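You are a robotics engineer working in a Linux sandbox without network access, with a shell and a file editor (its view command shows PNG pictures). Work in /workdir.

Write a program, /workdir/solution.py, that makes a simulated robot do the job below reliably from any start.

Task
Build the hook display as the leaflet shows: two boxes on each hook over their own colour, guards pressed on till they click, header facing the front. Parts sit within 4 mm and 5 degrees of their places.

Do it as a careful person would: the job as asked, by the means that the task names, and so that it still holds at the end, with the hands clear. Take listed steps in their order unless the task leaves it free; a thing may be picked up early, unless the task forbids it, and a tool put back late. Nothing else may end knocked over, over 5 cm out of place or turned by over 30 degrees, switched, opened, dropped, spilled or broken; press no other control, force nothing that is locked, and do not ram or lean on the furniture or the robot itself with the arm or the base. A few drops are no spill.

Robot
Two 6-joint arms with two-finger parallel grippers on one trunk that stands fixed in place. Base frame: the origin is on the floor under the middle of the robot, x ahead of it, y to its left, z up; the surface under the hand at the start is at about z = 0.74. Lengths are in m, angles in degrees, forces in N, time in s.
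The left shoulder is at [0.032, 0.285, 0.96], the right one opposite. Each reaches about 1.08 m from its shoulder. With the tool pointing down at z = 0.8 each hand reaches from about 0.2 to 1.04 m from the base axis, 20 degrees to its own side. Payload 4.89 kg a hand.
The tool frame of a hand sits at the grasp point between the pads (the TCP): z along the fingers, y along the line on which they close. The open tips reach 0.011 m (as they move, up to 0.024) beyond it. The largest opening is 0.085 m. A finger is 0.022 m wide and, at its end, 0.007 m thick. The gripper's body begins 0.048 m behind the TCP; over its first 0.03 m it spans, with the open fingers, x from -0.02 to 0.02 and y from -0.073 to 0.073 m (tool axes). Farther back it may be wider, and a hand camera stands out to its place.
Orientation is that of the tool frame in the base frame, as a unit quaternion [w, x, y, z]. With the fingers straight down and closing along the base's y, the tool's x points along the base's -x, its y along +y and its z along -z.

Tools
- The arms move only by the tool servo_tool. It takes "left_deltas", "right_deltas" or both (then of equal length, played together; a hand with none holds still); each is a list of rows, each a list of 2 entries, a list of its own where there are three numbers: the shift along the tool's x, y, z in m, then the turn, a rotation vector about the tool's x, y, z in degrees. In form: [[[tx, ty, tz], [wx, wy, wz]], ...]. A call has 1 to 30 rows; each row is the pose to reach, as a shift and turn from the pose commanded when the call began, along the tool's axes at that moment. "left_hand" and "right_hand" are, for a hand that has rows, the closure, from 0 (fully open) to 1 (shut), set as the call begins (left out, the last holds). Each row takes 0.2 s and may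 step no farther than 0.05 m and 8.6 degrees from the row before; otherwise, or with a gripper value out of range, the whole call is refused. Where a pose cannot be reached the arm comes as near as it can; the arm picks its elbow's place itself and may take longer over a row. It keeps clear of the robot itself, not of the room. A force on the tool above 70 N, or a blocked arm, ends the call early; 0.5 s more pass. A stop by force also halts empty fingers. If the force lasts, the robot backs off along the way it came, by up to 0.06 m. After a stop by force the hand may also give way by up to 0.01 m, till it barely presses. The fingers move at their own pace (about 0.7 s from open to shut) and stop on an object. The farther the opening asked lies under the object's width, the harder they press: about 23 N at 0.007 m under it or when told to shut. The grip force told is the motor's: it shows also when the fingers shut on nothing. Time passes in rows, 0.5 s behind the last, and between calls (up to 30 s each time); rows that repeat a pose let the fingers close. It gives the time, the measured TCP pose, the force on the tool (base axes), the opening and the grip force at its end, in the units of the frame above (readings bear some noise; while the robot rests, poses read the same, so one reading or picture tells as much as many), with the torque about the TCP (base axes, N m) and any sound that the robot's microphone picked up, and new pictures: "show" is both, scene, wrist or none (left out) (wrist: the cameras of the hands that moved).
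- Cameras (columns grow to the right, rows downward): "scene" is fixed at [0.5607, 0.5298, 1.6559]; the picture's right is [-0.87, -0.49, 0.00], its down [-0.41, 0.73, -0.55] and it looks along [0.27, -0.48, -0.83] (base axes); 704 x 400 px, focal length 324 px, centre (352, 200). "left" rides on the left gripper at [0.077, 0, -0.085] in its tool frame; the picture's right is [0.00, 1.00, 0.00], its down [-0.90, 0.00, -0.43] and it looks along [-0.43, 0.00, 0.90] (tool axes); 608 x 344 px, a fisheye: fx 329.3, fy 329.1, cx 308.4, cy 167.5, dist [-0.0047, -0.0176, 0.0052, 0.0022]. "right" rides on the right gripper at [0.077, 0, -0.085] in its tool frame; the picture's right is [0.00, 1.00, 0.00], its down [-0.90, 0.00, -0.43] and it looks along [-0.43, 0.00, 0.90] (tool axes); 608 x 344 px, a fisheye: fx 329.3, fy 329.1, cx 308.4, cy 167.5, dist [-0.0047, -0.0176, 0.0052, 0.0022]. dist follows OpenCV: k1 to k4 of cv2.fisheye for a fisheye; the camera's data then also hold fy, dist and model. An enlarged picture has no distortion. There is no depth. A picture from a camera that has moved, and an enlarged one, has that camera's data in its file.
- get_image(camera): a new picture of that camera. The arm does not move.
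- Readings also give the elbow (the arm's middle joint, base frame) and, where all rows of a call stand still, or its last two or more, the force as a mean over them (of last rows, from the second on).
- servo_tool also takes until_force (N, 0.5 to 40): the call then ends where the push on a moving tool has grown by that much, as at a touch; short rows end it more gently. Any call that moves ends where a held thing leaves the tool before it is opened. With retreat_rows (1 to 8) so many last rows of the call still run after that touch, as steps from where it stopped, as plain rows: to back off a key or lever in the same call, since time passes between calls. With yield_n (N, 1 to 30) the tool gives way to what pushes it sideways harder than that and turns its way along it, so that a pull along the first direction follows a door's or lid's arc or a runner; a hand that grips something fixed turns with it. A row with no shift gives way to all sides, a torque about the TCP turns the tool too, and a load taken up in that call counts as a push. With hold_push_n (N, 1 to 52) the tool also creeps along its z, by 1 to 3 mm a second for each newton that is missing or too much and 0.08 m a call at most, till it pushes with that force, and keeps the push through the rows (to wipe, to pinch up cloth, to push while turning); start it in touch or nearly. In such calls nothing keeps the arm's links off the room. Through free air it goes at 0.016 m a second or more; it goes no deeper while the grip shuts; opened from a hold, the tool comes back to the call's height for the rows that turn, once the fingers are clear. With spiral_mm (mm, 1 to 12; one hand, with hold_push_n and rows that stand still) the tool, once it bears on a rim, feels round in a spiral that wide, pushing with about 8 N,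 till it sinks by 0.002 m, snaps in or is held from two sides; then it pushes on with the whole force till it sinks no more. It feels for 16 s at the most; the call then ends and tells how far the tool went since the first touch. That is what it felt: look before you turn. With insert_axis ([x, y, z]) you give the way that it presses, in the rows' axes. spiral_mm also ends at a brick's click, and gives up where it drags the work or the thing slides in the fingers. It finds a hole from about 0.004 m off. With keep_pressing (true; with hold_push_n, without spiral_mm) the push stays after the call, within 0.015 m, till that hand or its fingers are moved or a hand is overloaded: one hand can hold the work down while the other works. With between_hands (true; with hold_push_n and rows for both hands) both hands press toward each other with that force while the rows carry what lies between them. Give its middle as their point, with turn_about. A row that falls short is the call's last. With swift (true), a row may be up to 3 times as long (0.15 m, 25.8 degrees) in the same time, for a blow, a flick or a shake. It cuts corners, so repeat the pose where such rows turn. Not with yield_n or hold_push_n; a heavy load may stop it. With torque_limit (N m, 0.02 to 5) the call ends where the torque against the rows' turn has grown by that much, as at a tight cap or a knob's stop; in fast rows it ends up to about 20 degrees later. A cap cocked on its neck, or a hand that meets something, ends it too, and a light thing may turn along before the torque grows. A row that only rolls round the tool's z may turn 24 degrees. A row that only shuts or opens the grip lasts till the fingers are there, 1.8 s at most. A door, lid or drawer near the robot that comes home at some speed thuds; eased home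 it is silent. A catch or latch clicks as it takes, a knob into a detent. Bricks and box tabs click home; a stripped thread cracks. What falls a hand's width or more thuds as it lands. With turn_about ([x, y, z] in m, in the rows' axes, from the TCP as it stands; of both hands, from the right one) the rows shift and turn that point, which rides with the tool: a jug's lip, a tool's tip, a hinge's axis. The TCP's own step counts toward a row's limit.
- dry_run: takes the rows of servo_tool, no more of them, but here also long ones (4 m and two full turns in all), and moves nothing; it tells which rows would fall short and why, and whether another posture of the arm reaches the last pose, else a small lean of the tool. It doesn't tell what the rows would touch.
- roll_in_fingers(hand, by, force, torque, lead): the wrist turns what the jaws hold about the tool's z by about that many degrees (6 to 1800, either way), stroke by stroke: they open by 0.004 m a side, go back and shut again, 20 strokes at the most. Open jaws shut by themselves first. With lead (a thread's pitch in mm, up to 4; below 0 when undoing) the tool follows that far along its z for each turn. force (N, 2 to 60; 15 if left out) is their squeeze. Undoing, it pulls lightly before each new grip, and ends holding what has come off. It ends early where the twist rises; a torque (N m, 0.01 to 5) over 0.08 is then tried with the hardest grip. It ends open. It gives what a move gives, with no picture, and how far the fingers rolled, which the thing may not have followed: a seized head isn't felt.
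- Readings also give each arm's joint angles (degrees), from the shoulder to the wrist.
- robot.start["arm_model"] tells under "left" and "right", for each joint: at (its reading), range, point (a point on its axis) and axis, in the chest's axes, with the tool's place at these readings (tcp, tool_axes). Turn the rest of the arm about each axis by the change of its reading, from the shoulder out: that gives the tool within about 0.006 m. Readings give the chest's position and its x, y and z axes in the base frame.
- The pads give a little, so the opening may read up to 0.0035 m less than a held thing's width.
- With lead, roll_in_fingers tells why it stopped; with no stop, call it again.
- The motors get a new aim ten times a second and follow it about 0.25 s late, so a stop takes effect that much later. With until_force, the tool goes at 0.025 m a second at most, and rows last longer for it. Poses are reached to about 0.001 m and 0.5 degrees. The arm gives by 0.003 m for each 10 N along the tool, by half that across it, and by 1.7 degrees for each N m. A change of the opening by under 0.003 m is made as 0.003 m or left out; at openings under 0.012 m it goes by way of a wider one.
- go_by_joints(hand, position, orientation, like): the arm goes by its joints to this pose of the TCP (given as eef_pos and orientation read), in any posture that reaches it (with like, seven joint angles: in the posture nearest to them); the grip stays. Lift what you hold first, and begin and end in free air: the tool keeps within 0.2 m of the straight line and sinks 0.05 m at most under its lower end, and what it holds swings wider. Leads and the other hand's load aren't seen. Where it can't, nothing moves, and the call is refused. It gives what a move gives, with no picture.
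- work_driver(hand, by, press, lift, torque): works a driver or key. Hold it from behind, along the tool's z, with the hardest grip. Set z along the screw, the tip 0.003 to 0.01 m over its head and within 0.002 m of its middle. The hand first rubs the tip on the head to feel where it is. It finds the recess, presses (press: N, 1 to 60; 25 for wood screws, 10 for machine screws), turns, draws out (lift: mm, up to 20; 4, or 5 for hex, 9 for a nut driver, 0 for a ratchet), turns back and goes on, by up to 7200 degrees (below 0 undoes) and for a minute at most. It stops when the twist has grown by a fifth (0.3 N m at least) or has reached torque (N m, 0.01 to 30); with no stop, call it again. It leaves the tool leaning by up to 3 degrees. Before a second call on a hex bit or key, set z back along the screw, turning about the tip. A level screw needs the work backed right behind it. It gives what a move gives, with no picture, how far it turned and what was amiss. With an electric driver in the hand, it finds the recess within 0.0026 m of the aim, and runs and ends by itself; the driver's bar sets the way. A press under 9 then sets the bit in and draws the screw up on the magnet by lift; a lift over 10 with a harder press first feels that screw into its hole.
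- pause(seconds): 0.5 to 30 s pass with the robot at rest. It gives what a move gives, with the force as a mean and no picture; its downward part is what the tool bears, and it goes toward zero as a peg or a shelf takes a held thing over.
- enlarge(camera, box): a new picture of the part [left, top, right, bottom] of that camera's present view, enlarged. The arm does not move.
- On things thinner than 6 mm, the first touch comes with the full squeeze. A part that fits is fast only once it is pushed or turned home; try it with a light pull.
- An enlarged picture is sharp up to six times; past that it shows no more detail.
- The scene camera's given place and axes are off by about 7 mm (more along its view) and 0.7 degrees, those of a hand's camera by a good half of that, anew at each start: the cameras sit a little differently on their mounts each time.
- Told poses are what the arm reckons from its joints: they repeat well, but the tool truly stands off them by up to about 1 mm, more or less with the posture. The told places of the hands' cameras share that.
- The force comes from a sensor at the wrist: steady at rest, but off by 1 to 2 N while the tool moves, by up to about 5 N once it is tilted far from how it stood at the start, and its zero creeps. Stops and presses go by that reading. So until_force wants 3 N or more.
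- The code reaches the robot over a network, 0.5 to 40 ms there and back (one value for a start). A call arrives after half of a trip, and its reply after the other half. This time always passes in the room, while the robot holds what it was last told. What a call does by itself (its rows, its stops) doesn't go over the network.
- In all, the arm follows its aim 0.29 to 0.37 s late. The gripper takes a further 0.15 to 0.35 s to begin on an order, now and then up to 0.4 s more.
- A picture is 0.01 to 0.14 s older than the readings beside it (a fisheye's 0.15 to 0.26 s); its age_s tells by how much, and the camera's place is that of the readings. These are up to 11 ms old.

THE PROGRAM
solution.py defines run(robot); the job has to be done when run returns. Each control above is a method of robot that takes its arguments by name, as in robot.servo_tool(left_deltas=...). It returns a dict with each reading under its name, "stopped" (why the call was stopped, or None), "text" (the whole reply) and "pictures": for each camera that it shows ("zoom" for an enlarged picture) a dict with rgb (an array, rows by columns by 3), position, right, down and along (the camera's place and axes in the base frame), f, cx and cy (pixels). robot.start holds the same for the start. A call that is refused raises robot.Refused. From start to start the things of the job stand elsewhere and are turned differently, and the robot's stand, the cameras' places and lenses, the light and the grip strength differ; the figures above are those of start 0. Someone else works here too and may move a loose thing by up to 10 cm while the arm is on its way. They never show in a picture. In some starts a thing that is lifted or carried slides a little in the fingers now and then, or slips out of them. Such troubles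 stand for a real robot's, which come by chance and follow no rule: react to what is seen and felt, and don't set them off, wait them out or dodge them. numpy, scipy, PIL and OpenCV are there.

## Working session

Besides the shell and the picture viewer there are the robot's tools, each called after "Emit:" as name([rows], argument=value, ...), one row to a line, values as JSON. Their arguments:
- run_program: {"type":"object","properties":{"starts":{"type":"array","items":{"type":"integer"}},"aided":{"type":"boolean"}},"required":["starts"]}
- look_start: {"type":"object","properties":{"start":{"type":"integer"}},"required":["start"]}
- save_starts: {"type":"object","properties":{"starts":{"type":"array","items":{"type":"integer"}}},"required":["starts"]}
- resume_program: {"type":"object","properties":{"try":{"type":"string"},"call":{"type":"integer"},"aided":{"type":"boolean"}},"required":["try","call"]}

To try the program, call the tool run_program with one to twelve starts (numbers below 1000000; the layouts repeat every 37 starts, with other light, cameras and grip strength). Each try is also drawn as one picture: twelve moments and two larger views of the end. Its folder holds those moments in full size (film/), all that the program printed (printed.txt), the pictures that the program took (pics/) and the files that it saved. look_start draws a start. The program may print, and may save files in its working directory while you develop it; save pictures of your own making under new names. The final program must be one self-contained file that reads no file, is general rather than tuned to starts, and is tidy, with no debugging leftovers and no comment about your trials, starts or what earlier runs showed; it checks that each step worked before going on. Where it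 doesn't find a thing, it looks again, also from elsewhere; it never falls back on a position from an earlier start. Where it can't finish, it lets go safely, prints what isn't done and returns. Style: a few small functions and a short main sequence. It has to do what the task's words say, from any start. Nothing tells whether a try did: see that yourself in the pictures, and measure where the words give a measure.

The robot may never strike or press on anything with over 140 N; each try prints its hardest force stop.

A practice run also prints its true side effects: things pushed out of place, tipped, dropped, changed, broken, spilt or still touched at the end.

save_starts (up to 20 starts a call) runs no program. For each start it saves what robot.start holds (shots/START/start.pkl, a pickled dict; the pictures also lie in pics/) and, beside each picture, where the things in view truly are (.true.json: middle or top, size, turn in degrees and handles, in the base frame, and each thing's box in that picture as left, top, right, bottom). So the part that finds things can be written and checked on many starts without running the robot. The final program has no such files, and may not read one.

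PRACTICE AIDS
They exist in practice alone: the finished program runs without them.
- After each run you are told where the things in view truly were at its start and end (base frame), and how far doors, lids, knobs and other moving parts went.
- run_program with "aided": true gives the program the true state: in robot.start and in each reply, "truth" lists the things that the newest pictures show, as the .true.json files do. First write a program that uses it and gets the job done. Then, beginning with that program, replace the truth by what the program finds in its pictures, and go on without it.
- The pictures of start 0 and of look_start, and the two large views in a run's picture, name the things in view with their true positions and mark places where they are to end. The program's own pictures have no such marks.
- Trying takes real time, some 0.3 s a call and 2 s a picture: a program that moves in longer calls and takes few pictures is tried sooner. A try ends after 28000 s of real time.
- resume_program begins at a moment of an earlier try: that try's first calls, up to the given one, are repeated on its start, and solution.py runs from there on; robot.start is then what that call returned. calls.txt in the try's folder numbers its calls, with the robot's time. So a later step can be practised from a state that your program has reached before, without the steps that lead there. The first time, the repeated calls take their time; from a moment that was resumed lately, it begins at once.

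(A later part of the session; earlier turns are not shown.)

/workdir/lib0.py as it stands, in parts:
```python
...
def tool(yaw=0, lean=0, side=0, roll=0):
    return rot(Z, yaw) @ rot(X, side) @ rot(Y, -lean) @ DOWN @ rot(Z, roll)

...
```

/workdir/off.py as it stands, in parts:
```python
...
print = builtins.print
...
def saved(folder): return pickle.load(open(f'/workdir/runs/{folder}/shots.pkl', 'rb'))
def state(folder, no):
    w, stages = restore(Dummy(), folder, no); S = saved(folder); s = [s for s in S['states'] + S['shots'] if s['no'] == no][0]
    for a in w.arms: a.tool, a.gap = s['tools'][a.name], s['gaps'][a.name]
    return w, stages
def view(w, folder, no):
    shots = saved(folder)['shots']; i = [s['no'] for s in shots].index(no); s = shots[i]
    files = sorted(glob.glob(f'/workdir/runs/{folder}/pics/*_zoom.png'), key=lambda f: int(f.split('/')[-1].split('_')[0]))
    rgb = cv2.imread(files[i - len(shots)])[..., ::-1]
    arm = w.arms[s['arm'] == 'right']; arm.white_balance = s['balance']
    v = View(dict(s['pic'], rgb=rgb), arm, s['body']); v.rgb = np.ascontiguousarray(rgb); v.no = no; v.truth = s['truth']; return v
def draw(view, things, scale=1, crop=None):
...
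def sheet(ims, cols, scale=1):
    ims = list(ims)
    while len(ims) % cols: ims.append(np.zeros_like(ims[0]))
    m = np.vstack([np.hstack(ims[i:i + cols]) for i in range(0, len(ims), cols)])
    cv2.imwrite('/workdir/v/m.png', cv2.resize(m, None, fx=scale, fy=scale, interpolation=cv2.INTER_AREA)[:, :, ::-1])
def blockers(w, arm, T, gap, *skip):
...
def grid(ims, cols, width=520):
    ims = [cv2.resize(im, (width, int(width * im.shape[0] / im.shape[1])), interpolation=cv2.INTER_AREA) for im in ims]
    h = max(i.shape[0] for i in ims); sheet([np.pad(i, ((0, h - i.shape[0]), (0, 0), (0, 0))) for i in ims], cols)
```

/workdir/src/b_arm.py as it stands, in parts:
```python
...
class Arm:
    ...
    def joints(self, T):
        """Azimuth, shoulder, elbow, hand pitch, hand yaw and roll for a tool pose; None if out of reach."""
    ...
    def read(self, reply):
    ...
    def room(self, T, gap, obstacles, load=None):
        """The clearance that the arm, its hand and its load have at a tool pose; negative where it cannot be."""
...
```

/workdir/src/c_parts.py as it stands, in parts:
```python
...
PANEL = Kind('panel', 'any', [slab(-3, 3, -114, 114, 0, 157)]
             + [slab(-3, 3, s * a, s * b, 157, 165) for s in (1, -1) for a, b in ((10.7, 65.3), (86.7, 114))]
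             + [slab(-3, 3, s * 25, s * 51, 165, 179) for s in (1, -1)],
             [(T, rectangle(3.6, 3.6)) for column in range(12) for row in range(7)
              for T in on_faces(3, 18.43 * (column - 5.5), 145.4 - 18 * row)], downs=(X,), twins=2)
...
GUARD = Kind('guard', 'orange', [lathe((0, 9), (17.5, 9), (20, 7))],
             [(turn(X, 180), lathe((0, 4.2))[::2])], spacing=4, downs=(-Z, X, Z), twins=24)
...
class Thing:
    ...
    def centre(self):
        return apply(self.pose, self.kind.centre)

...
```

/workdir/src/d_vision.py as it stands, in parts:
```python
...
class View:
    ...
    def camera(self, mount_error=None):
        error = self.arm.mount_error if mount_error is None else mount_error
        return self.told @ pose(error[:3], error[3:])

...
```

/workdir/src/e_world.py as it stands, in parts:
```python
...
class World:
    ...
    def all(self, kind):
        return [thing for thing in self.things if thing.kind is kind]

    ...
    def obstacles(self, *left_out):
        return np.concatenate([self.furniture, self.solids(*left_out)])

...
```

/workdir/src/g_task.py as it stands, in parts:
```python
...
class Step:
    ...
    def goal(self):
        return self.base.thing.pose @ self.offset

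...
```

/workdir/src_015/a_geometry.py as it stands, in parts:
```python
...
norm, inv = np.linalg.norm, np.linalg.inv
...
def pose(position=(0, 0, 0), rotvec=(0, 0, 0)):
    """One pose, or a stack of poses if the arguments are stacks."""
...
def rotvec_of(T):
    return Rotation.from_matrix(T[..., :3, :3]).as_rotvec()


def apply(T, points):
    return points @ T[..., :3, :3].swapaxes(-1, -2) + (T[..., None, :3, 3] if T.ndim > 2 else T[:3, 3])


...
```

View /workdir/v/m.png

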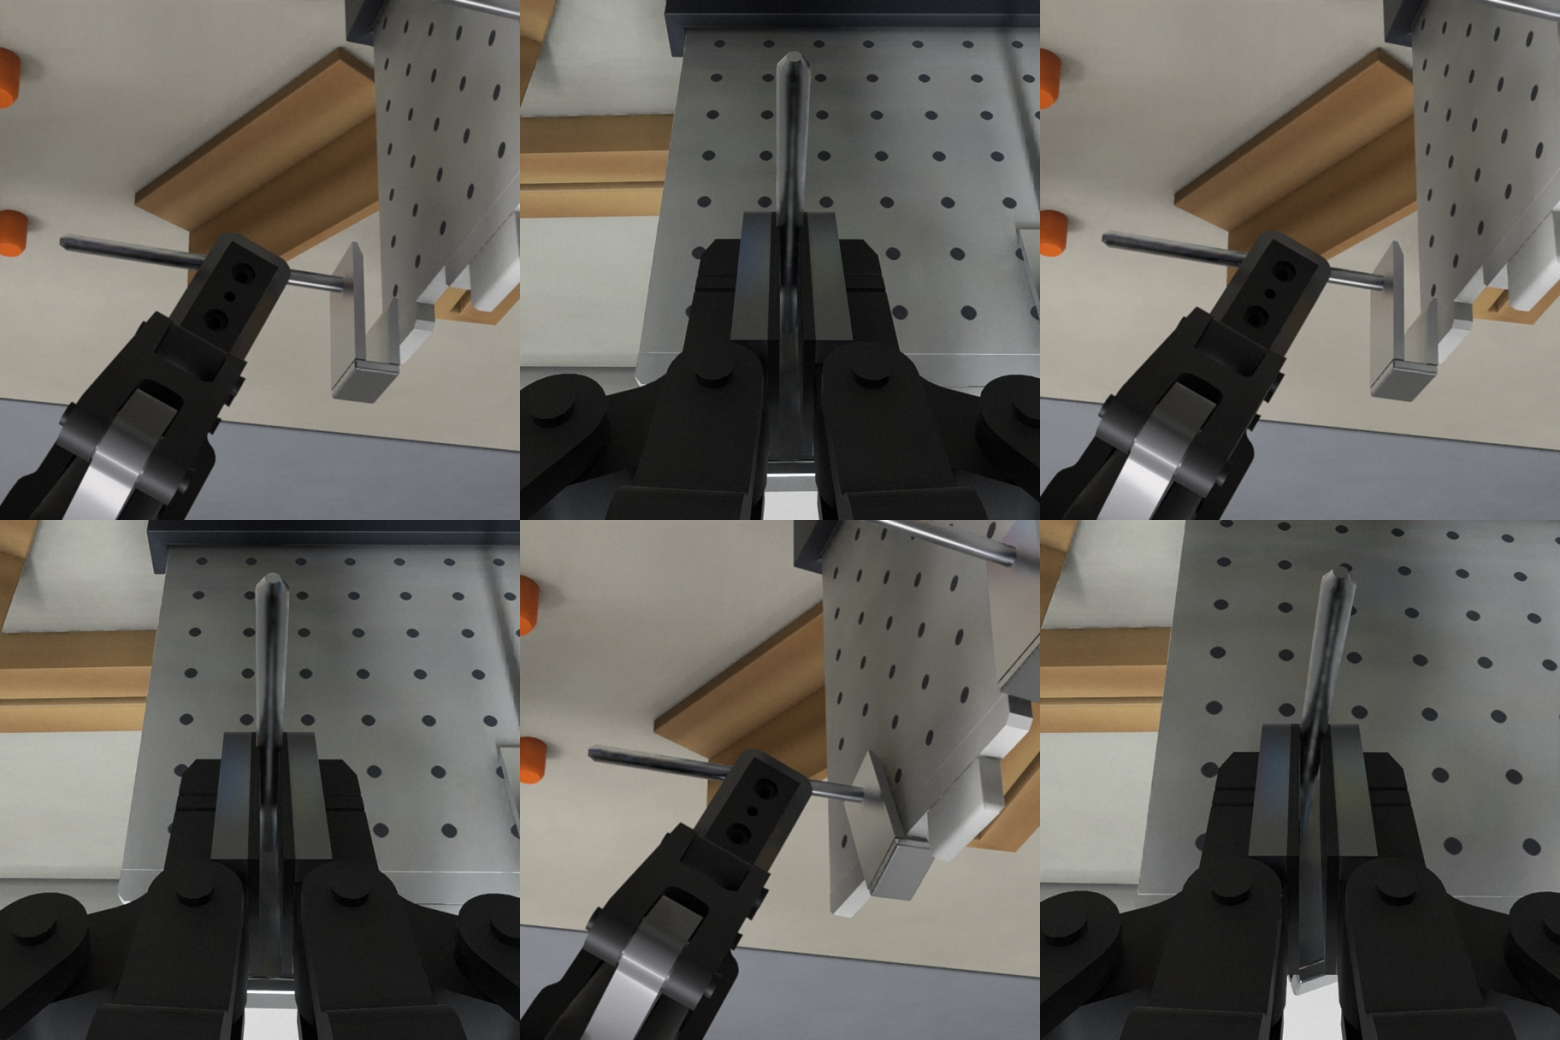

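```bash
cd /workdir && for f in runs/01[5-9]*/log.txt; do echo $f; grep -h "SURVEY" $f | cut -c1-45; grep -E -B7 -A0 "hook.*met resist" $f | grep -E "PICK|refit|stopped|resist" | cut -c1-130; grep -h "PICK hook" $f | head -3 | cut -c1-80| tr '\n' ';'; echo; done 2>/dev/null | head -150
```

```text
runs/017_start10/log.txt
 35  98s SURVEY ('teal', 'yellow', 'red') ['f
 55 142s PICK hook right grip 8 cost 1.5 [ 855.8 -338.8  779.8]; 75 178s PICK hook right grip 8 cost 1.7 [ 832.7 -382.9  779.1]; 94 208s PICK hook right grip 8 cost 8.3 [ 879.4 -294.6  779.8];
runs/017_start2/log.txt
 35  99s SURVEY ('teal', 'yellow', 'red') ['f
 55 144s PICK hook right grip 8 cost 1.5 [ 865.3 -319.7  779.5]; 75 181s PICK hook right grip 8 cost 1.6 [ 846.8 -366.2  779.4]; 94 213s PICK hook right grip 80 cost 2.9 [ 883.9 -273.2  779.5];
runs/017_start38/log.txt
 35 100s SURVEY ('teal', 'yellow', 'red') ['f

runs/017_start40/log.txt
 35  99s SURVEY ('teal', 'yellow', 'red') ['f
 55 143s PICK hook right grip 8 cost 1.8 [ 777.  -277.2  780. ]; 75 178s PICK hook right grip 8 cost 1.6 [ 796.9 -322.9  780.2]; 94 209s PICK hook right grip 8 cost 1.5 [ 817.3 -368.5  780.2];
runs/018_start40/log.txt

runs/019_start10/log.txt
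 35 101s SURVEY ('teal', 'yellow', 'red') ['f
 94 211s PICK hook right grip 8 cost 9.0 [ 879.3 -294.8  779.7]
 97 216s    refit hook [97] q 0.83 ok [ 0.1 -0.3 -0.2] [-0.   0.2  0.1] E [ 0.4 -0.1  0.5] tilt 91
106 230s    refit panel [105, 106] q 0.93 ok [-0.   0.1 -0. ] [-0.  -0.1  0.1] E [ 0.3 -0.5  0.1] tilt 1
106 230s    refit hook [105, 106] q 0.93 ok [-0.8  0.2  0.5] [ 0.3  0.1 -0.3] E [ 0.  -0.8  0.5] tilt 91
108 234s    stopped: stopped in row 6 (right hand): the force on the tool changed by as much as was asked; the commanded pose now 
108 234s >>> The hook over red met resistance; lining it up again.
112 237s    refit panel [111, 112] q 0.91 ok [0.2 0.2 0. ] [ 0.  -0.  -0.2] E [ 0.4 -0.3  0.1] tilt 1
112 237s    refit hook [111, 112] q 0.92 ok [ 0.1 -0.5 -0.3] [0.7 0.1 0.4] E [0.4 0.1 0.8] tilt 91
114 242s    stopped: stopped in row 8 (right hand): the force on the tool changed by as much as was asked; the commanded pose now 
114 242s >>> The hook over red met resistance; lining it up again.
 55 145s PICK hook right grip 8 cost 1.5 [ 855.8 -338.9  779.9]; 75 182s PICK hook right grip 8 cost 1.7 [ 832.6 -383.   779.4]; 94 211s PICK hook right grip 8 cost 9.0 [ 879.3 -294.8  779.7];
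runs/019_start38/log.txt
 35 102s SURVEY ('teal', 'yellow', 'red') ['f
 94 216s PICK hook right grip 8 cost 1.2 [ 878.  -457.1  780.4]
 97 222s    refit hook [97] q 0.86 ok [-1.  -0.1 -0.2] [0.1 0.2 0.7] E [-1.  -0.2  1.2] tilt 91
107 238s    refit panel [106, 107] q 0.92 ok [-0.2  0.3 -0. ] [-0.   0.1  0. ] E [-0.3 -0.1 -0.1] tilt 1
107 238s    refit hook [106, 107] q 0.88 ok [ 0.5 -1.  -0.8] [ 0.3 -0.5 -0.1] E [-0.3 -1.2  0.6] tilt 91
109 242s    stopped: stopped in row 7 (right hand): the force on the tool changed by as much as was asked; the commanded pose now 
109 242s >>> The hook over red met resistance; lining it up again.
113 245s    refit panel [112, 113] q 0.94 ok [ 0.1 -0.3  0. ] [-0. -0.  0.] E [-0.2 -0.5 -0.1] tilt 1
113 245s    refit hook [112, 113] q 0.90 ok [-0.1 -0.4 -0.6] [ 0.6 -2.  -0.4] E [ 0.2 -1.   0.3] tilt 92
115 250s    stopped: stopped in row 7 (right hand): the force on the tool changed by as much as was asked; the commanded pose now 
115 250s >>> The hook over red met resistance; lining it up again.
 55 147s PICK hook right grip 8 cost 1.3 [ 877.4 -357.2  780.2]; 75 185s PICK hook right grip 8 cost 1.2 [ 877.6 -407.2  780.6]; 94 216s PICK hook right grip 8 cost 1.2 [ 878.  -457.1  780.4];
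runs/019_start40/log.txt
 35 102s SURVEY ('teal', 'yellow', 'red') ['f
 94 211s PICK hook right grip 8 cost 1.5 [ 817.4 -368.4  780.2]
 97 217s    refit hook [97] q 0.85 ok [-0.6 -1.1 -0.2] [-0.1  0.1 -0. ] E [ 0.8 -0.5  1. ] tilt 91
107 232s    refit panel [106, 107] q 0.96 ok [0.2 0.1 0. ] [ 0.  -0.1 -0.1] E [ 0.8  0.2 -0.1] tilt 1
107 232s    refit hook [106, 107] q 0.94 ok [ 0.6 -0.2 -0.5] [ 0.3 -0.6 -0. ] E [ 0.4 -0.4  0.4] tilt 92
109 237s    stopped: stopped in row 7 (right hand): the force on the tool changed by as much as was asked; the commanded pose now 
109 237s >>> The hook over red met resistance; lining it up again.
 55 145s PICK hook right grip 8 cost 1.8 [ 777.  -277.3  780. ]; 75 181s PICK hook right grip 8 cost 1.6 [ 797.  -323.   780.1]; 94 211s PICK hook right grip 8 cost 1.5 [ 817.4 -368.4  780.2];
runs/019_start41/log.txt
 35 105s SURVEY ('teal', 'yellow', 'red') ['f
 55 152s PICK hook right grip 8 cost 1.5 [ 922.8 -279.4  779.7]; 75 190s PICK hook right grip 80 cost 1.4 [ 923.5 -329.4  779.9]; 94 221s PICK hook right grip 8 cost 1.1 [ 923.9 -379.4  780.1];
runs/019_start42/log.txt
 35 101s SURVEY ('teal', 'yellow', 'red') ['f
 67 157s PICK hook right grip 8 cost 1.6 [ 800.8 -243.3  779.6]; 87 192s PICK hook right grip 80 cost 1.6 [ 800.4 -293.2  779.3];106 221s PICK hook right grip 80 cost 1.4 [ 800.  -343.3  779.2];
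runs/019_start43/log.txt
 35 101s SURVEY ('teal', 'yellow', 'red') ['f
 55 145s PICK hook right grip 8 cost 1.8 [ 835.4 -283.3  779.4]; 75 181s PICK hook right grip 80 cost 1.6 [ 853.3 -236.6  779.8]; 94 210s PICK hook right grip 8 cost 1.2 [ 817.4 -330.1  779.7];
runs/019_start44/log.txt
 35 100s SURVEY ('teal', 'yellow', 'red') ['f
 93 235s PICK hook right grip 8 cost 1.4 [ 830.2 -285.1  779.5];113 272s PICK hook right grip 8 cost 1.2 [ 815.9 -333.   779.7];132 302s PICK hook right grip 8 cost 1.1 [ 802.  -380.9  779.8];
runs/019_start45/log.txt
 35 103s SURVEY ('teal', 'yellow', 'red') ['f
 56 152s PICK hook right grip 8 cost 1.3 [ 821.4 -338.1  779.5]; 76 190s PICK hook right grip 80 cost 1.3 [ 812.3 -387.2  779.6]; 95 222s PICK hook right grip 8 cost 1.1 [ 803.2 -436.3  779.6];
```

```bash
cd /workdir && cat > /tmp/t.py <<'E'
exec(open('/workdir/off.py').read())
np.set_printoptions(precision=2,suppress=True,linewidth=200)
for F in sorted(os.listdir('/workdir/runs')):
    if F<'017' or F.startswith('018') or not os.path.exists(f'/workdir/runs/{F}/shots.pkl'): continue
    S=saved(F)
    out=[]
    for s in S['states']:
        if s['tag']=='work' and all(d for _,d,_ in s['steps'][:4]):
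            w,st=state(F,s['no'])
            for h in st[1]:
                off=inv(h.goal())@h.thing.pose
                out.append('y %5.2f z %5.2f roll %5.2f'%(off[1,3]*1e3,off[2,3]*1e3,np.degrees(rotvec_of(off))[0]))
            off=inv(st[0][0].goal())@st[0][0].thing.pose
            out.append('panel y %.2f'%(off[1,3]*1e3))
            break
    print(F,' | '.join(out))
E
python3 /tmp/t.py; grep -h -B3 "panel met" runs/019_start42/log.txt | cut -c1-170
```

```text
017_start10 y  0.41 z -0.68 roll  0.27 | y  0.18 z -0.43 roll  0.07 | y  0.21 z -0.40 roll -0.03 | panel y -0.28
017_start2 y  0.09 z -0.80 roll -0.08 | y -0.07 z -0.82 roll -0.03 | y  0.61 z -0.64 roll -0.22 | panel y -0.57
017_start38 
017_start40 y  0.52 z -0.73 roll  0.15 | y  0.49 z -0.02 roll  0.15 | y -0.27 z -0.75 roll  0.27 | panel y -0.74
019_start10 
019_start38 y  0.28 z -0.44 roll  0.01 | y  0.71 z  0.29 roll -0.03 | y  0.34 z -0.37 roll  0.00 | panel y 1.21
019_start40 y  0.84 z -0.70 roll  0.17 | y  0.52 z -0.58 roll -0.03 | y -0.46 z -0.64 roll  0.11 | panel y -0.46
019_start41 y  0.31 z -0.67 roll -0.25 | y  0.02 z -0.42 roll -0.48 | y  0.51 z -0.54 roll -0.20 | panel y -0.36
019_start42 y -0.34 z -0.89 roll -0.22 | y -0.11 z -0.79 roll  0.16 | y -0.19 z -1.36 roll  0.26 | panel y -0.57
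019_start43 y  0.19 z -0.54 roll -0.10 | y  0.36 z -0.66 roll  0.14 | y  0.19 z -0.46 roll -0.03 | panel y -0.44
019_start44 y -0.74 z -0.76 roll  0.36 | y -0.74 z -0.67 roll  0.04 | y -0.22 z -0.65 roll  0.33 | panel y -1.64
019_start45 y  0.48 z -0.67 roll  0.24 | y  0.25 z -0.49 roll -0.10 | y -0.03 z -0.67 roll  0.29 | panel y 0.02
 49 135s    refit foot [48, 49] q 0.75 ok [-0.6  0.5 -0. ] [ 0. -0.  0.] E [-0.6  0.9 -0. ] tilt 0
 49 135s    refit panel [48, 49] q 0.86 ok [-1.9 -0.9  0.2] [-0.2  0.4 -0. ] E [ 0.4 -0.4  1.5] tilt 1
 51 139s    stopped: stopped in row 6 (right hand): the force on the tool changed by as much as was asked; the commanded pose now lies on the row's line, as far along as 
 51 139s >>> The panel met resistance; lining it up again.
 55 142s    refit foot [54, 55] q 0.75 ok [-0.3  0.1 -0. ] [ 0.   0.  -0.1] E [-0.9  1.1 -0. ] tilt 0
 55 142s    refit panel [54, 55] q 0.69 ok [0.2 0.4 0.4] [ 0.3 -0.3  0. ] E [ 0.4 -0.6  1.5] tilt 0
 57 145s    stopped: stopped in row 5 (right hand): the force on the tool changed by as much as was asked; the commanded pose now lies on the row's line, as far along as 
 57 145s >>> The panel met resistance; lining it up again.
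```

```bash
cd /workdir && cat > /tmp/t.py <<'E'
exec(open('/workdir/off.py').read())
ims=[]
for F,a,b in (('019_start10',105,107),('019_start38',106,108)):
  for no in (a,):
    w,st=state(F,no); v=view(w,F,no); print(v.rgb.shape)
    h=w.arms[1].held
    im=draw(v,[],2,(apply(h.pose,np.array([0.008,0,-0.012])),330)); ims.append(im)
sheet(ims,2)
E
python3 /tmp/t.py
```

```text
(608, 608, 3)
(608, 608, 3)
```

View /workdir/v/m.png

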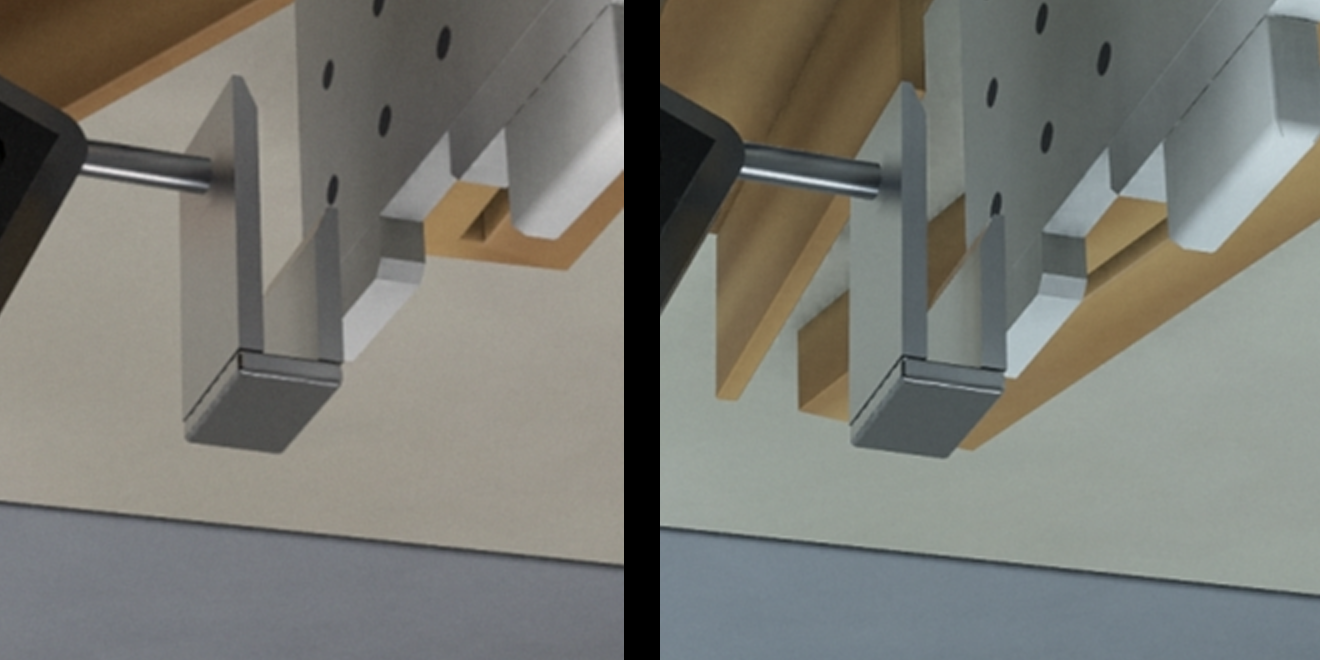

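```bash
cd /workdir && awk '$1>=255 && $1<=330' runs/019_start44/log.txt | cut -c1-170 | head -70
```

```text
256 518s    refit panel [255, 256] q 0.83 ok [-0.2 -0.2 -0. ] [-0.  -0.1  0. ] E [1.1 1.  1.2] tilt 1
256 518s    refit red box [255, 256] q 0.74 ok [-0.6  1.2  0.3] [0.2 0.5 0.1] E [ 1.1  0.9 -0.3] tilt 1
258 523s    open left [ 785.1 -124.5  799.7] [-1.6  0.9  2.4]
262 526s    refit panel [261, 262] q 0.91 ok [0.2 0.3 0. ] [-0.   0.1  0.1] E [1.2 1.3 1.2] tilt 1
262 526s    refit red box [261, 262] q 0.73 ok [-1.2  0.2  0.4] [-0.4 -0.5 -0.2] E [ 1.5  1.3 -0.6] tilt 2
262 526s CHECK front red box [-1.2  0.2  0.5] 0.7 deg done
262 526s PICK guard right grip 0 cost 1.7 [ 747.  -260.6  750. ]
265 538s    refit guard [265] q 0.66 ok [-0.5  0.3 -0. ] [ 0.1  0.  -0.1] E [ 0.5 -0.3 -0. ] tilt 0
271 547s    gap 17.2 force [ 0.5 -0.6 -1.9]
277 562s    refit panel [276, 277] q 0.90 ok [-0.3 -1.  -0. ] [ 0.  -0.  -0.2] E [0.9 0.3 1.2] tilt 1
277 562s    refit guard [276, 277] q 0.55 ok [1.2 0.  0.1] [0.2 0.3 0. ] E [ 1.8 -0.3 -0.1] tilt 92
278 564s      guard [739.1  25.6 882.9] [ 1.9 -1.4 -4. ]
282 574s    backstop left 0 [-0.8  0.5  1.1]
283 575s      guard [755.9  25.1 882.7] [ 1.9 -0.7 -3.3]
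284 576s      guard [764.3  25.7 883.8] [-6.9 -2.6 -1.9]
285 577s    heard:  snap
285 577s      guard [766.   26.1 883.9] [-12.5  -3.4  -0.8]
285 577s    open right [766.   26.1 883.9] [-12.5  -3.4  -0.8]
287 580s    open left None [-0.8  0.5  1.1]
291 584s    refit panel [290, 291] q 0.77 ok [0.3 0.5 0. ] [-0.  0.  0.] E [1.2 0.8 1.2] tilt 1
291 584s    refit guard [290, 291] q 0.80 ok [0.  0.4 0.1] [-0.2 -0.2 -0.5] E [ 1.6  0.2 -0. ] tilt 92
291 584s CHECK guard over teal [ 0.   0.4 -0. ] 0.5 deg done
291 584s PICK guard right grip 0 cost 1.7 [ 724.1 -309.8  750. ]
294 593s    refit guard [294] q 0.64 ok [-0.6  0.4 -0. ] [ 0.1 -0.   0. ] E [ 0.6 -0.5 -0. ] tilt 0
300 602s    gap 17.7 force [ 0.1 -1.2 -1.6]
305 612s    refit panel [304, 305] q 0.81 ok [-0.3 -0.2 -0. ] [-0.  0.  0.] E [0.9 0.6 1.2] tilt 1
305 612s    refit guard [304, 305] q 0.64 ok [ 0.4 -0.   0.2] [0.1 0.3 0.1] E [ 0.9 -0.3 -0.1] tilt 91
306 614s      guard [737.9 -48.9 884.1] [ 2.8 -1.6 -3. ]
310 624s    backstop left 0 [-0.9  0.3  1. ]
311 625s      guard [756.  -49.4 883.7] [ 1.6 -1.6 -4. ]
312 626s      guard [764.4 -49.1 884.4] [-7.1 -3.3 -3.1]
313 627s    heard:  snap
313 627s      guard [765.8 -49.2 884.6] [-13.   -3.   -3.2]
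313 627s    open right [765.8 -49.2 884.6] [-13.   -3.   -3.2]
315 630s    open left None [-0.9  0.3  1. ]
319 634s    refit panel [318, 319] q 0.72 ok [0.2 0.4 0. ] [ 0.  -0.1 -0.1] E [1.2 1.1 1.2] tilt 1
319 634s    refit guard [318, 319] q 0.94 ok [ 0.  -0.7 -0.8] [ 0.2 -0.9  0.5] E [ 1.5  0.8 -0.1] tilt 92
319 634s CHECK guard over yellow [-0.8 -0.7 -0. ] 1.0 deg done
319 634s PICK guard right grip 0 cost 1.6 [ 637.1 -262.8  750. ]
320 642s >>> Setback: the right arm has no free way.
320 642s RECOVER
320 642s >>> Setback: the right arm has no free way back.
320 642s RECOVER
320 642s >>> Setback: the right arm has no free way back.
320 642s RECOVER
320 642s >>> Setback: the right arm has no free way back.
320 642s RECOVER
320 642s >>> Setback: the right arm has no free way back.
320 642s RECOVER
320 642s >>> Setback: the right arm has no free way back.
320 642s RECOVER
320 642s >>> Setback: the right arm has no free way back.
320 642s RECOVER
320 642s >>> Setback: the right arm has no free way back.
320 642s RECOVER
320 642s >>> Setback: the right arm has no free way back.
320 642s RECOVER
320 642s >>> Setback: the right arm has no free way back.
320 642s RECOVER
320 642s >>> Setback: the right arm has no free way back.
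320 642s RECOVER
320 642s >>> Setback: the right arm has no free way back.
320 642s RECOVER
320 642s >>> Setback: the right arm has no free way back.
320 642s RECOVER
320 642s >>> Setback: the right arm has no free way back.
320 642s RECOVER
320 642s >>> Setback: the right arm has no free way back.
320 642s RECOVER
320 642s >>> Setback: the right arm has no free way back.
```

```bash
cd /workdir && awk '$1>=170 && $1<=235' runs/019_start45/log.txt | cut -c1-200 | head -60; grep -n ">>>" runs/019_start45/log.txt | cut -c1-120
```

```text
170 372s    open right [ 807.5 -225.2  800.3] [ 0.2 -0.5 -0.8]
174 376s    refit panel [173, 174] q 0.90 ok [ 0.   0.3 -0. ] [ 0.  -0.2 -0. ] E [-0.2  0.7  1. ] tilt 1
174 376s    refit red box [173, 174] q 0.75 ok [-0.2  0.3  0.6] [ 0.1  0.2 -0.5] E [ 0.4  0.1 -0. ] tilt 1
174 376s CHECK rear red box [-0.2  0.3  0.6] 0.5 deg done
174 376s PICK teal box left grip 8 cost 2.6 [818.3 213.4 787. ]
177 382s    refit teal box [177] q 0.90 ok [ 0.2 -0.4 -0.1] [-0.1 -0.2  0.4] E [-0.5 -0.1 -0.1] tilt 0
182 392s    gap 49.5 force [ 0.1 -0.1  1. ]
185 399s    stopped: stopped in row 4 (right hand): the held thing left the tool; the commanded pose is now the measured one
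185 399s >>> Setback: the right arm was stopped: stopped in row 4 (right hand): the held thing left the tool; the commanded pose is now the measured one.
185 399s RECOVER
185 399s >>> set down teal box
187 403s    refit teal box [187] q 0.86 ok [ 1.2 -1.1  0.2] [0.4 0.7 0.2] E [ 1.2 -0.4 -0.1] tilt 0
189 406s    open left [818.4 213.  739.9] [-0.5 -0.4  2.5]
208 451s INSPECT
218 476s    refit panel [211, 213, 216, 218] q 0.85 ok [-0.   0.4 -0. ] [ 0.  0. -0.] E [0.4 0.7 1. ] tilt 1
218 476s    refit red box [211, 213, 216, 218] q 0.81 ok [-1.4  0.2  0.2] [-0.3 -1.1  0.4] E [0.5 0.3 0.2] tilt 2
218 476s CHECK rear red box [-1.6  0.5  0.8] 0.9 deg done
218 476s    refit yellow box [211, 213, 216, 218] q 0.82 ok [-1.2  0.5  1.4] [ 0.4 -0.1  0.3] E [ 0.5 -0.1  0.4] tilt 2
218 476s CHECK rear yellow box [-1.9  0.2  1.3] 0.3 deg done
218 476s    refit teal box [211, 213, 216, 218] q 0.82 ok [-1.1  0.   0.7] [ 0.2 -0.2 -0.4] E [-0.1  0.1  0.8] tilt 2
218 476s CHECK rear teal box [-1.2 -0.1  1.4] 0.9 deg done
218 476s    lacking []
218 476s PICK teal box left grip 6 cost 3.5 [817.3 214.3 786.9]
221 485s    refit teal box [221] q 0.91 ok [ 0.2 -0.8 -0.2] [ 0.  -0.3 -0.1] E [ 0.4 -0.5 -0.3] tilt 0
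226 494s    gap 49.5 force [0.3 0.  0.9]
230 502s    refit panel [229, 230] q 0.82 ok [ 0.6 -1.2  0. ] [ 0.  0. -0.] E [ 0.9 -0.5  1. ] tilt 1
230 502s    refit teal box [229, 230] q 0.82 ok [ 1.6 -0.1 -0.8] [ 0.2  0.8 -0.2] E [ 1.5  0.1 -0.7] tilt 1
232 507s    open left [784.5 -74.4 799.9] [-0.3  0.8  2.1]
79:185 399s >>> Setback: the right arm was stopped: stopped in row 4 (right hand): the held thing left the tool; the com
81:185 399s >>> set down teal box
122:282 597s >>> Setback: the fingers shut at 0.0 mm instead of 18 mm.
138:310 664s >>> amiss rear yellow box [-3.6  0.3  0.8] 1.3
141:310 664s >>> amiss rear teal box [-2.6  0.   1.3] 0.6
166:361 758s >>> Setback: the guard does not show in the fingers.
168:361 758s >>> set down guard
194:407 868s >>> Setback: the guard does not show in the fingers.
196:407 868s >>> set down guard
218:441 952s >>> Setback: a yellow box is not where it was.
241:481 1051s >>> Setback: the guard does not show in the fingers.
243:481 1051s >>> set down guard
299:580 1266s >>> Setback: the panel is not where it was.
301:580 1266s >>> set down guard
320:614 1352s >>> amiss rear red box [-3.   0.6  1.2] 0.7
323:614 1352s >>> amiss rear yellow box [-5.2 -0.6  1.1] 3.8
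326:614 1352s >>> amiss rear teal box [-3.3 -0.3  1.4] 0.4
344:652 1417s >>> amiss rear yellow box [-3.4  0.1  1.5] 1.8
367:704 1505s >>> Setback: the guard does not show in the fingers.
369:704 1505s >>> set down guard
390:735 1579s >>> amiss rear yellow box [-4.  -0.1  0.9] 1.7
402:754 1615s >>> amiss rear yellow box [-3.2  0.1  1.7] 2.4
411:772 1637s >>> amiss rear yellow box [-3.8 -0.3  1.8] 2.8
425:804 1693s >>> Setback: the panel is not where it was.
427:804 1693s >>> set down guard
469:868 1834s >>> Setback: a yellow box is not where it was.
487:894 1899s >>> amiss rear red box [-3.1  0.6  1.1] 0.7
490:894 1899s >>> amiss rear yellow box [-3.7 -0.4  0.8] 2.9
502:913 1935s >>> amiss rear yellow box [-3.  -0.2  1.7] 1.4
511:931 1957s >>> amiss rear yellow box [-3.2 -0.6  1.8] 2.1
520:949 1979s >>> amiss rear yellow box [-4.9 -1.4  0.9] 6.6
537:987 2039s >>> amiss rear yellow box [-2.3 -0.7  1.6] 0.6
546:1006 2067s >>> amiss rear yellow box [-3.6 -1.2  1.9] 2.2
555:1024 2089s >>> amiss rear yellow box [-4.5 -1.3  1.9] 3.7
593:1074 2176s >>> amiss rear red box [-2.8 -0.   0.5] 0.5
596:1074 2176s >>> amiss rear yellow box [-3.8 -1.3  0.7] 1.8
599:1074 2176s >>> amiss rear teal box [-2.7 -0.3  0.8] 0.3
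645:1142 2302s >>> amiss rear yellow box [-3.7 -0.5  0.4] 1.5
679:1176 2380s >>> The display is built.
```

```bash
cd /workdir && awk '$1>=270 && $1<=484' runs/019_start45/log.txt | grep -v "CHECK\|refit .* box.*ok" | cut -c1-170 | head -80
```

```text
270 576s    open left [ 785.4 -224.3  800. ] [-0.5  0.3  0.9]
274 580s    refit panel [273, 274] q 0.77 ok [-0.3 -0.7 -0. ] [-0.   0.   0.1] E [0.6 0.5 1. ] tilt 1
274 580s PICK guard right grip 0 cost 1.5 [ 655.1 -366.1  750. ]
277 589s    refit guard [277] q 0.67 ok [-1.6  0.2 -0. ] [0.  0.1 0.3] E [-0.4  0.1 -0. ] tilt 0
282 597s >>> Setback: the fingers shut at 0.0 mm instead of 18 mm.
282 597s RECOVER
282 597s    open right None [-2.2  0.9  0. ]
300 637s    refit guard [288, 290, 292, 296, 298, 300] q 0.00 FAILED [0. 0. 0.] [ 0. -0. -0.] E [-54.4  -0.9  -0. ] tilt 0
300 637s INSPECT
310 664s    refit panel [303, 305, 308, 310] q 0.88 ok [-0.5 -0.3 -0. ] [-0.  -0.2  0.1] E [0.1 0.5 1. ] tilt 1
310 664s >>> amiss rear yellow box [-3.6  0.3  0.8] 1.3
310 664s >>> amiss rear teal box [-2.6  0.   1.3] 0.6
310 664s    find guard [([708, -364, 750], 'E [0.7 0.6 0. ] tilt 0')]
310 664s    lacking []
310 664s PICK yellow box right grip 34 cost 4.2 [ 804.6 -149.2  847. ]
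320 688s    gap 43.5 force [-0.7 -0.1 -1.9]
323 693s    refit panel [322, 323] q 0.91 ok [-0.5 -0.  -0. ] [ 0.  -0.5 -0.1] E [-0.4  0.5  1. ] tilt 1
325 696s    open right [ 809.3 -149.9  800.6] [ 0.3 -1.2  1. ]
329 700s    refit panel [328, 329] q 0.87 ok [ 0.4 -0.2  0. ] [ 0.  -0.1 -0. ] E [-0.   0.3  1. ] tilt 1
329 700s PICK teal box right grip 34 cost 4.3 [804.3 -73.2 847.4]
339 718s    gap 43.5 force [ 0.1  0.3 -1.8]
342 723s    refit panel [341, 342] q 0.94 ok [0.4 0.3 0. ] [-0.   0.6  0.1] E [0.4 0.6 1. ] tilt 1
344 726s    open right [808.3 -73.4 800.6] [-0.5  0.4 -0.3]
348 730s    refit panel [347, 348] q 0.97 ok [ 0.  -0.4 -0. ] [-0.  0.  0.] E [0.4 0.1 1. ] tilt 1
348 730s PICK guard right grip 2 cost 1.8 [ 719.4 -393.8  750. ]
351 740s    refit guard [351] q 0.86 ok [-0.8  1.3 -0. ] [ 0.1 -0.  -0.1] E [-0.4  2.5 -0. ] tilt 0
357 750s    gap 16.8 force [-3.1  2.6  0.3]
361 758s    refit panel [360, 361] q 0.80 ok [-1.   1.2 -0. ] [-0. -0.  0.] E [-0.6  1.3  1. ] tilt 1
361 758s    refit guard [360, 361] q 0.40 FAILED [0. 0. 0.] [-0. -0. -0.] E [-0.1  2.5 -1.6] tilt 91
361 758s    refit guard [360, 361] q 0.39 FAILED [0. 0. 0.] [-0. -0. -0.] E [-0.1  2.5 -1.6] tilt 91
361 758s >>> Setback: the guard does not show in the fingers.
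361 758s RECOVER
361 758s >>> set down guard
363 764s    refit guard [363] q 0.63 ok [-1.4  1.4 -2.7] [1.3 0.6 0. ] E [-2.1  3.5 -3.6] tilt 0
364 765s      guard [ 719.4 -392.1  765.3] [-3.1  2.5  0.2]
365 767s      guard [ 719.2 -393.3  738.8] [-3.4  2.6  1.5]
365 767s    open right [ 719.2 -393.3  738.8] [-3.4  2.6  1.5]
384 814s INSPECT
394 838s    refit panel [387, 389, 392, 394] q 0.85 ok [ 1.  -0.5  0. ] [ 0.   0.  -0.1] E [0.3 0.7 1. ] tilt 1
394 838s    lacking []
394 838s PICK guard right grip 4 cost 2.0 [ 708.8 -364.6  750. ]
397 849s    refit guard [397] q 0.90 ok [-0.9  0.7 -0. ] [-0.1 -0.  -0.2] E [-0.   1.1 -0. ] tilt 0
403 859s    gap 17.7 force [-1.2  1.3 -1.2]
407 868s    refit panel [406, 407] q 0.79 ok [-0.8  0.8 -0. ] [ 0.  -0.1 -0. ] E [-0.5  1.5  1. ] tilt 1
407 868s    refit guard [406, 407] q 0.41 FAILED [0. 0. 0.] [ 0.  0. -0.] E [ 0.   0.3 -0.3] tilt 90
407 868s    refit guard [406, 407] q 0.42 FAILED [0. 0. 0.] [ 0.  0. -0.] E [ 0.   0.3 -0.3] tilt 90
407 868s >>> Setback: the guard does not show in the fingers.
407 868s RECOVER
407 868s >>> set down guard
409 872s    refit guard [409] q 0.55 ok [-0.1  0.5 -1.1] [1.5 0.5 0. ] E [ 0.1  1.3 -1.7] tilt 0
410 874s      guard [ 708.  -364.6  763.9] [-1.3  2.1 -0.4]
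411 876s      guard [ 708.  -364.2  739.7] [-1.6  1.3  0.1]
411 876s    open right [ 708.  -364.2  739.7] [-1.6  1.3  0.1]
428 913s INSPECT
438 940s    refit panel [431, 433, 436, 438] q 0.85 ok [ 0.6 -1.   0. ] [-0.  0.  0.] E [0.2 0.6 1. ] tilt 1
438 940s    lacking []
438 940s PICK guard right grip 1 cost 2.1 [ 721.8 -396.5  748.8]
441 952s    refit guard [441] q 0.90 ok [-0.2  2.3  0.1] [ 0.  -0.  -0.1] E [ 0.6  2.8 -1.1] tilt 0
441 952s >>> Setback: a yellow box is not where it was.
441 952s RECOVER
458 994s INSPECT
468 1019s    refit panel [461, 463, 466, 468] q 0.84 ok [-0.1 -0.2 -0. ] [-0. -0.  0.] E [0.3 0.3 1. ] tilt 1
468 1019s    lacking []
468 1019s PICK guard right grip 3 cost 2.2 [ 721.7 -396.4  748.9]
471 1031s    refit guard [471] q 0.90 ok [0.1 3.3 0.2] [ 0. -0.  0.] E [ 0.9  3.8 -0.9] tilt 0
477 1041s    gap 16.8 force [-2.2  3.   0.7]
481 1051s    refit panel [480, 481] q 0.81 ok [-0.3  0.2 -0. ] [-0. -0.  0.] E [-0.   0.5  1. ] tilt 1
481 1051s    refit guard [480, 481] q 0.44 FAILED [0. 0. 0.] [ 0. -0. -0.] E [-0.1  3.2 -2.5] tilt 91
481 1051s    refit guard [480, 481] q 0.37 FAILED [0. 0. 0.] [ 0. -0. -0.] E [-0.1  3.2 -2.5] tilt 91
481 1051s >>> Setback: the guard does not show in the fingers.
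481 1051s RECOVER
481 1051s >>> set down guard
483 1056s    refit guard [483] q 0.70 ok [ 1.4 -1.9  0.5] [ 1.3 -0.2 -0.1] E [ 1.6  1.7 -0.1] tilt 0
484 1058s      guard [ 721.8 -393.   764.8] [-2.2  1.9  1.6]
```

```bash
cd /workdir && cat > /tmp/t.py <<'E'
exec(open('/workdir/off.py').read())
np.set_printoptions(precision=3,suppress=True,linewidth=200)
F='019_start44'
w,st=state(F,320)
a=w.arms[1]
print(a.aim, a.gap, np.degrees(a.joints(a.aim)) if a.joints(a.aim) is not None else None, a.joints(a.tool))
print(blockers(w,a,a.aim,a.gap), a.room(a.aim,a.gap,w.obstacles()))
for dz in (0.02,0.05,0.1): 
    T=pose(dz*Z)@a.aim; print(dz, a.joints(T) is not None and np.degrees(a.joints(T)), a.room(T,a.gap,w.obstacles()))
F='019_start45'
ims=[]
for no in (276,360,361,406,407,480,481,579,580):
    try:
        w,st=state(F,no); v=view(w,F,no)
    except Exception as e: print(no,e); continue
    ims.append(draw(v,[t for t in w.things if t.kind is GUARD or (t.kind is PANEL and no>500)]))
grid(ims,3,500)
E
python3 /tmp/t.py
```

```text
[[-0.485 -0.016  0.874  0.685]
 [ 0.843  0.257  0.473 -0.084]
 [-0.233  0.966 -0.111  0.892]
 [ 0.     0.     0.     1.   ]] 0.0284 None None
unreachable -1.0
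0.02 [ 11.639  52.563 112.565 -83.336  73.352  74.55 ] 0.022
0.05 [ 11.639  48.342 113.749 -83.336  73.352  74.55 ] 0.022
0.1 [ 11.639  41.418 114.985 -83.336  73.352  74.55 ] 0.022
276 list index out of range
```

View /workdir/v/m.png

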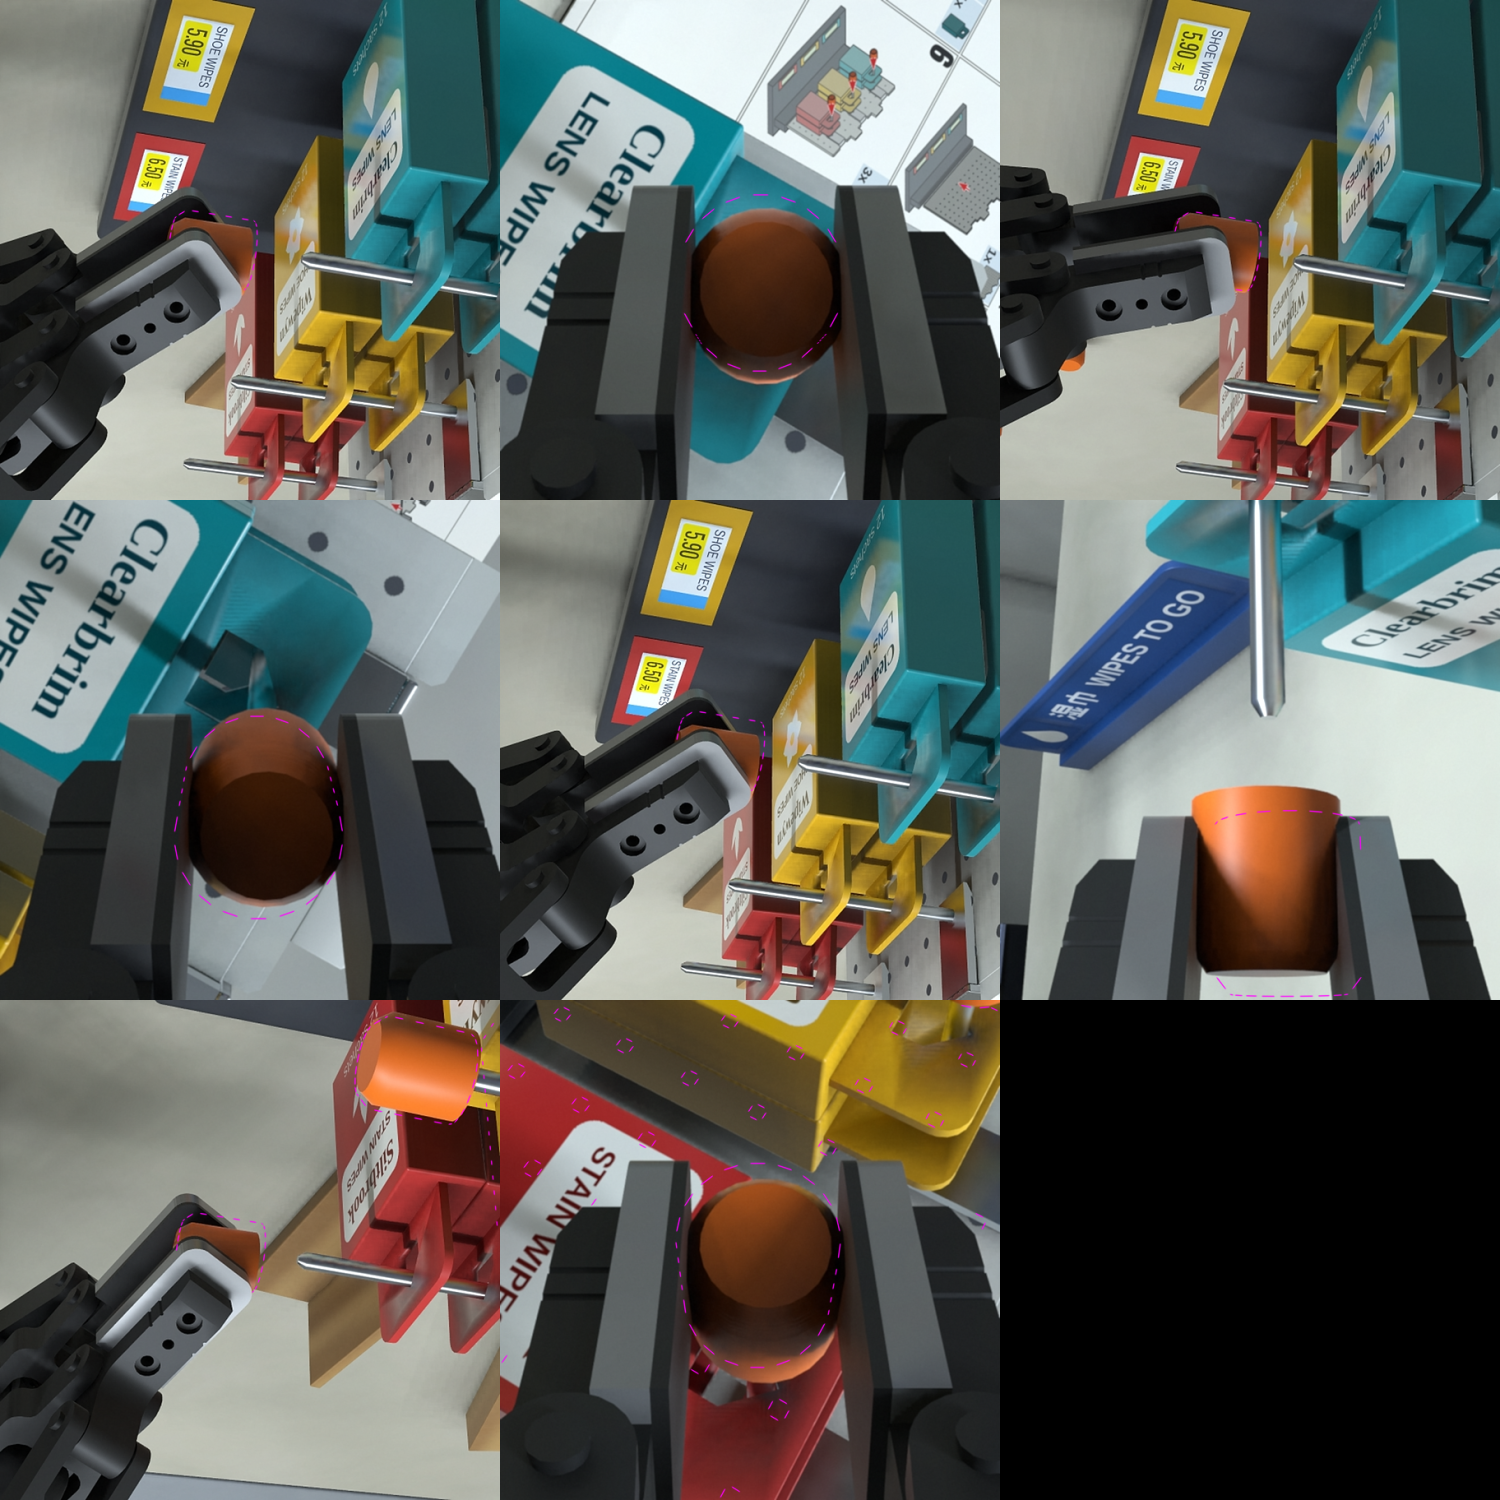

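```bash
cd /workdir && grep -h SURVEY runs/019*/log.txt | sed 's/.*\[array/[array/' && cat > /tmp/t.py <<'E'
exec(open('/workdir/off.py').read())
np.set_printoptions(precision=1,suppress=True,linewidth=200)
F='019_start45'
for no in (361,407,481,580):
    w,st=state(F,no); a=w.arms[1]; print(no,(inv(a.tool)@a.held.pose)[:3,3]*1e3, a.grasp[:3,3]*1e3, (inv(a.tool)@a.held.pose)[:3,2])
ims=[]
for no in (351,397,441,471):
    w,st=state(F,no); v=view(w,F,no)
    g=min(w.all(GUARD),key=lambda t:norm(t.centre()-w.arms[1].tool[:3,3]))
    tr=min([t for t in v.truth if t['name']=='tip guard'],key=lambda t:norm(t['centre']-g.centre()))
    print(no,tr['centre'],g.centre()*1e3, 'cam', v.camera()[:3,3]*1e3, v.camera()[:3,2])
    g.pose=pose(np.array(tr['centre'])-[0,0,0.01])
    ims.append(draw(v,[g],4,(g.centre(),170)))
sheet(ims,4)
E
python3 /tmp/t.py
```

```text
[array([-0. , -3.8,  1.9, -0.1,  0.2, -0.3]), array([-1.7,  3.3,  5. ,  0. ,  0. , -0.2])]
[array([ 2.9, -0.5,  3.4,  0.3,  0.1, -0.1]), array([-1.4, -0.6, -0.6,  0.6,  0.4, -0.2])]
[array([-0.4,  2. , -3.4,  0.3,  0.2,  0.3]), array([-7.7, -3.6,  2.7,  0.4, -0.1,  0. ])]
[array([ 0.8, -2.4,  0.8,  0.1, -0.1, -0. ]), array([ 5.8,  0. ,  3.9, -0. ,  0.2,  0.2])]
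[array([-4.8,  0.9, -1.9, -0.3,  0.1, -0.2]), array([ 1.2, -1.5,  9.8,  0.1,  0. , -0.4])]
[array([ 3.8,  1.7, 11.7, -0.2, -0.2,  0.1]), array([ 1.8, -1.2,  0.3,  0. , -0.2,  0.3])]
[array([ 2.7, -1.6,  5.1, -0. , -0.3, -0.1]), array([0.9, 1.8, 2.4, 0.1, 0.4, 0.2])]
[array([-2.2, -1.5,  3.4, -0. ,  0. ,  0. ]), array([-3. , -4.9,  1.7, -0.1,  0.5, -0. ])]
361 [-8.5  0.  27.5] [-8.5  0.  27.5] [ 0.7  0.  -0.7]
407 [-4.1  0.  30.3] [-4.1  0.  30.3] [ 0.3 -0.  -0.9]
481 [ 8.5  0.  27.5] [ 8.5  0.  27.5] [-0.7 -0.  -0.7]
580 [-10.4   0.   25.9] [-10.4   0.   25.9] [ 0.9 -0.  -0.5]
351 [0.719, -0.395, 0.75] [ 719.4 -393.8  750. ] cam [ 725.4 -456.   929.8] [-0.   0.3 -0.9]
397 [0.721, -0.397, 0.75] [ 721.8 -396.5  748.8] cam [ 702.2 -348.   941.3] [ 0.  -0.1 -1. ]
441 [0.721, -0.397, 0.75] [ 721.6 -394.2  748.9] cam [ 753.2 -547.2  859.2] [-0.2  0.8 -0.6]
471 [0.721, -0.397, 0.75] [ 721.7 -396.4  748.9] cam [ 739.5 -572.9  815.7] [-0.1  0.9 -0.3]
```

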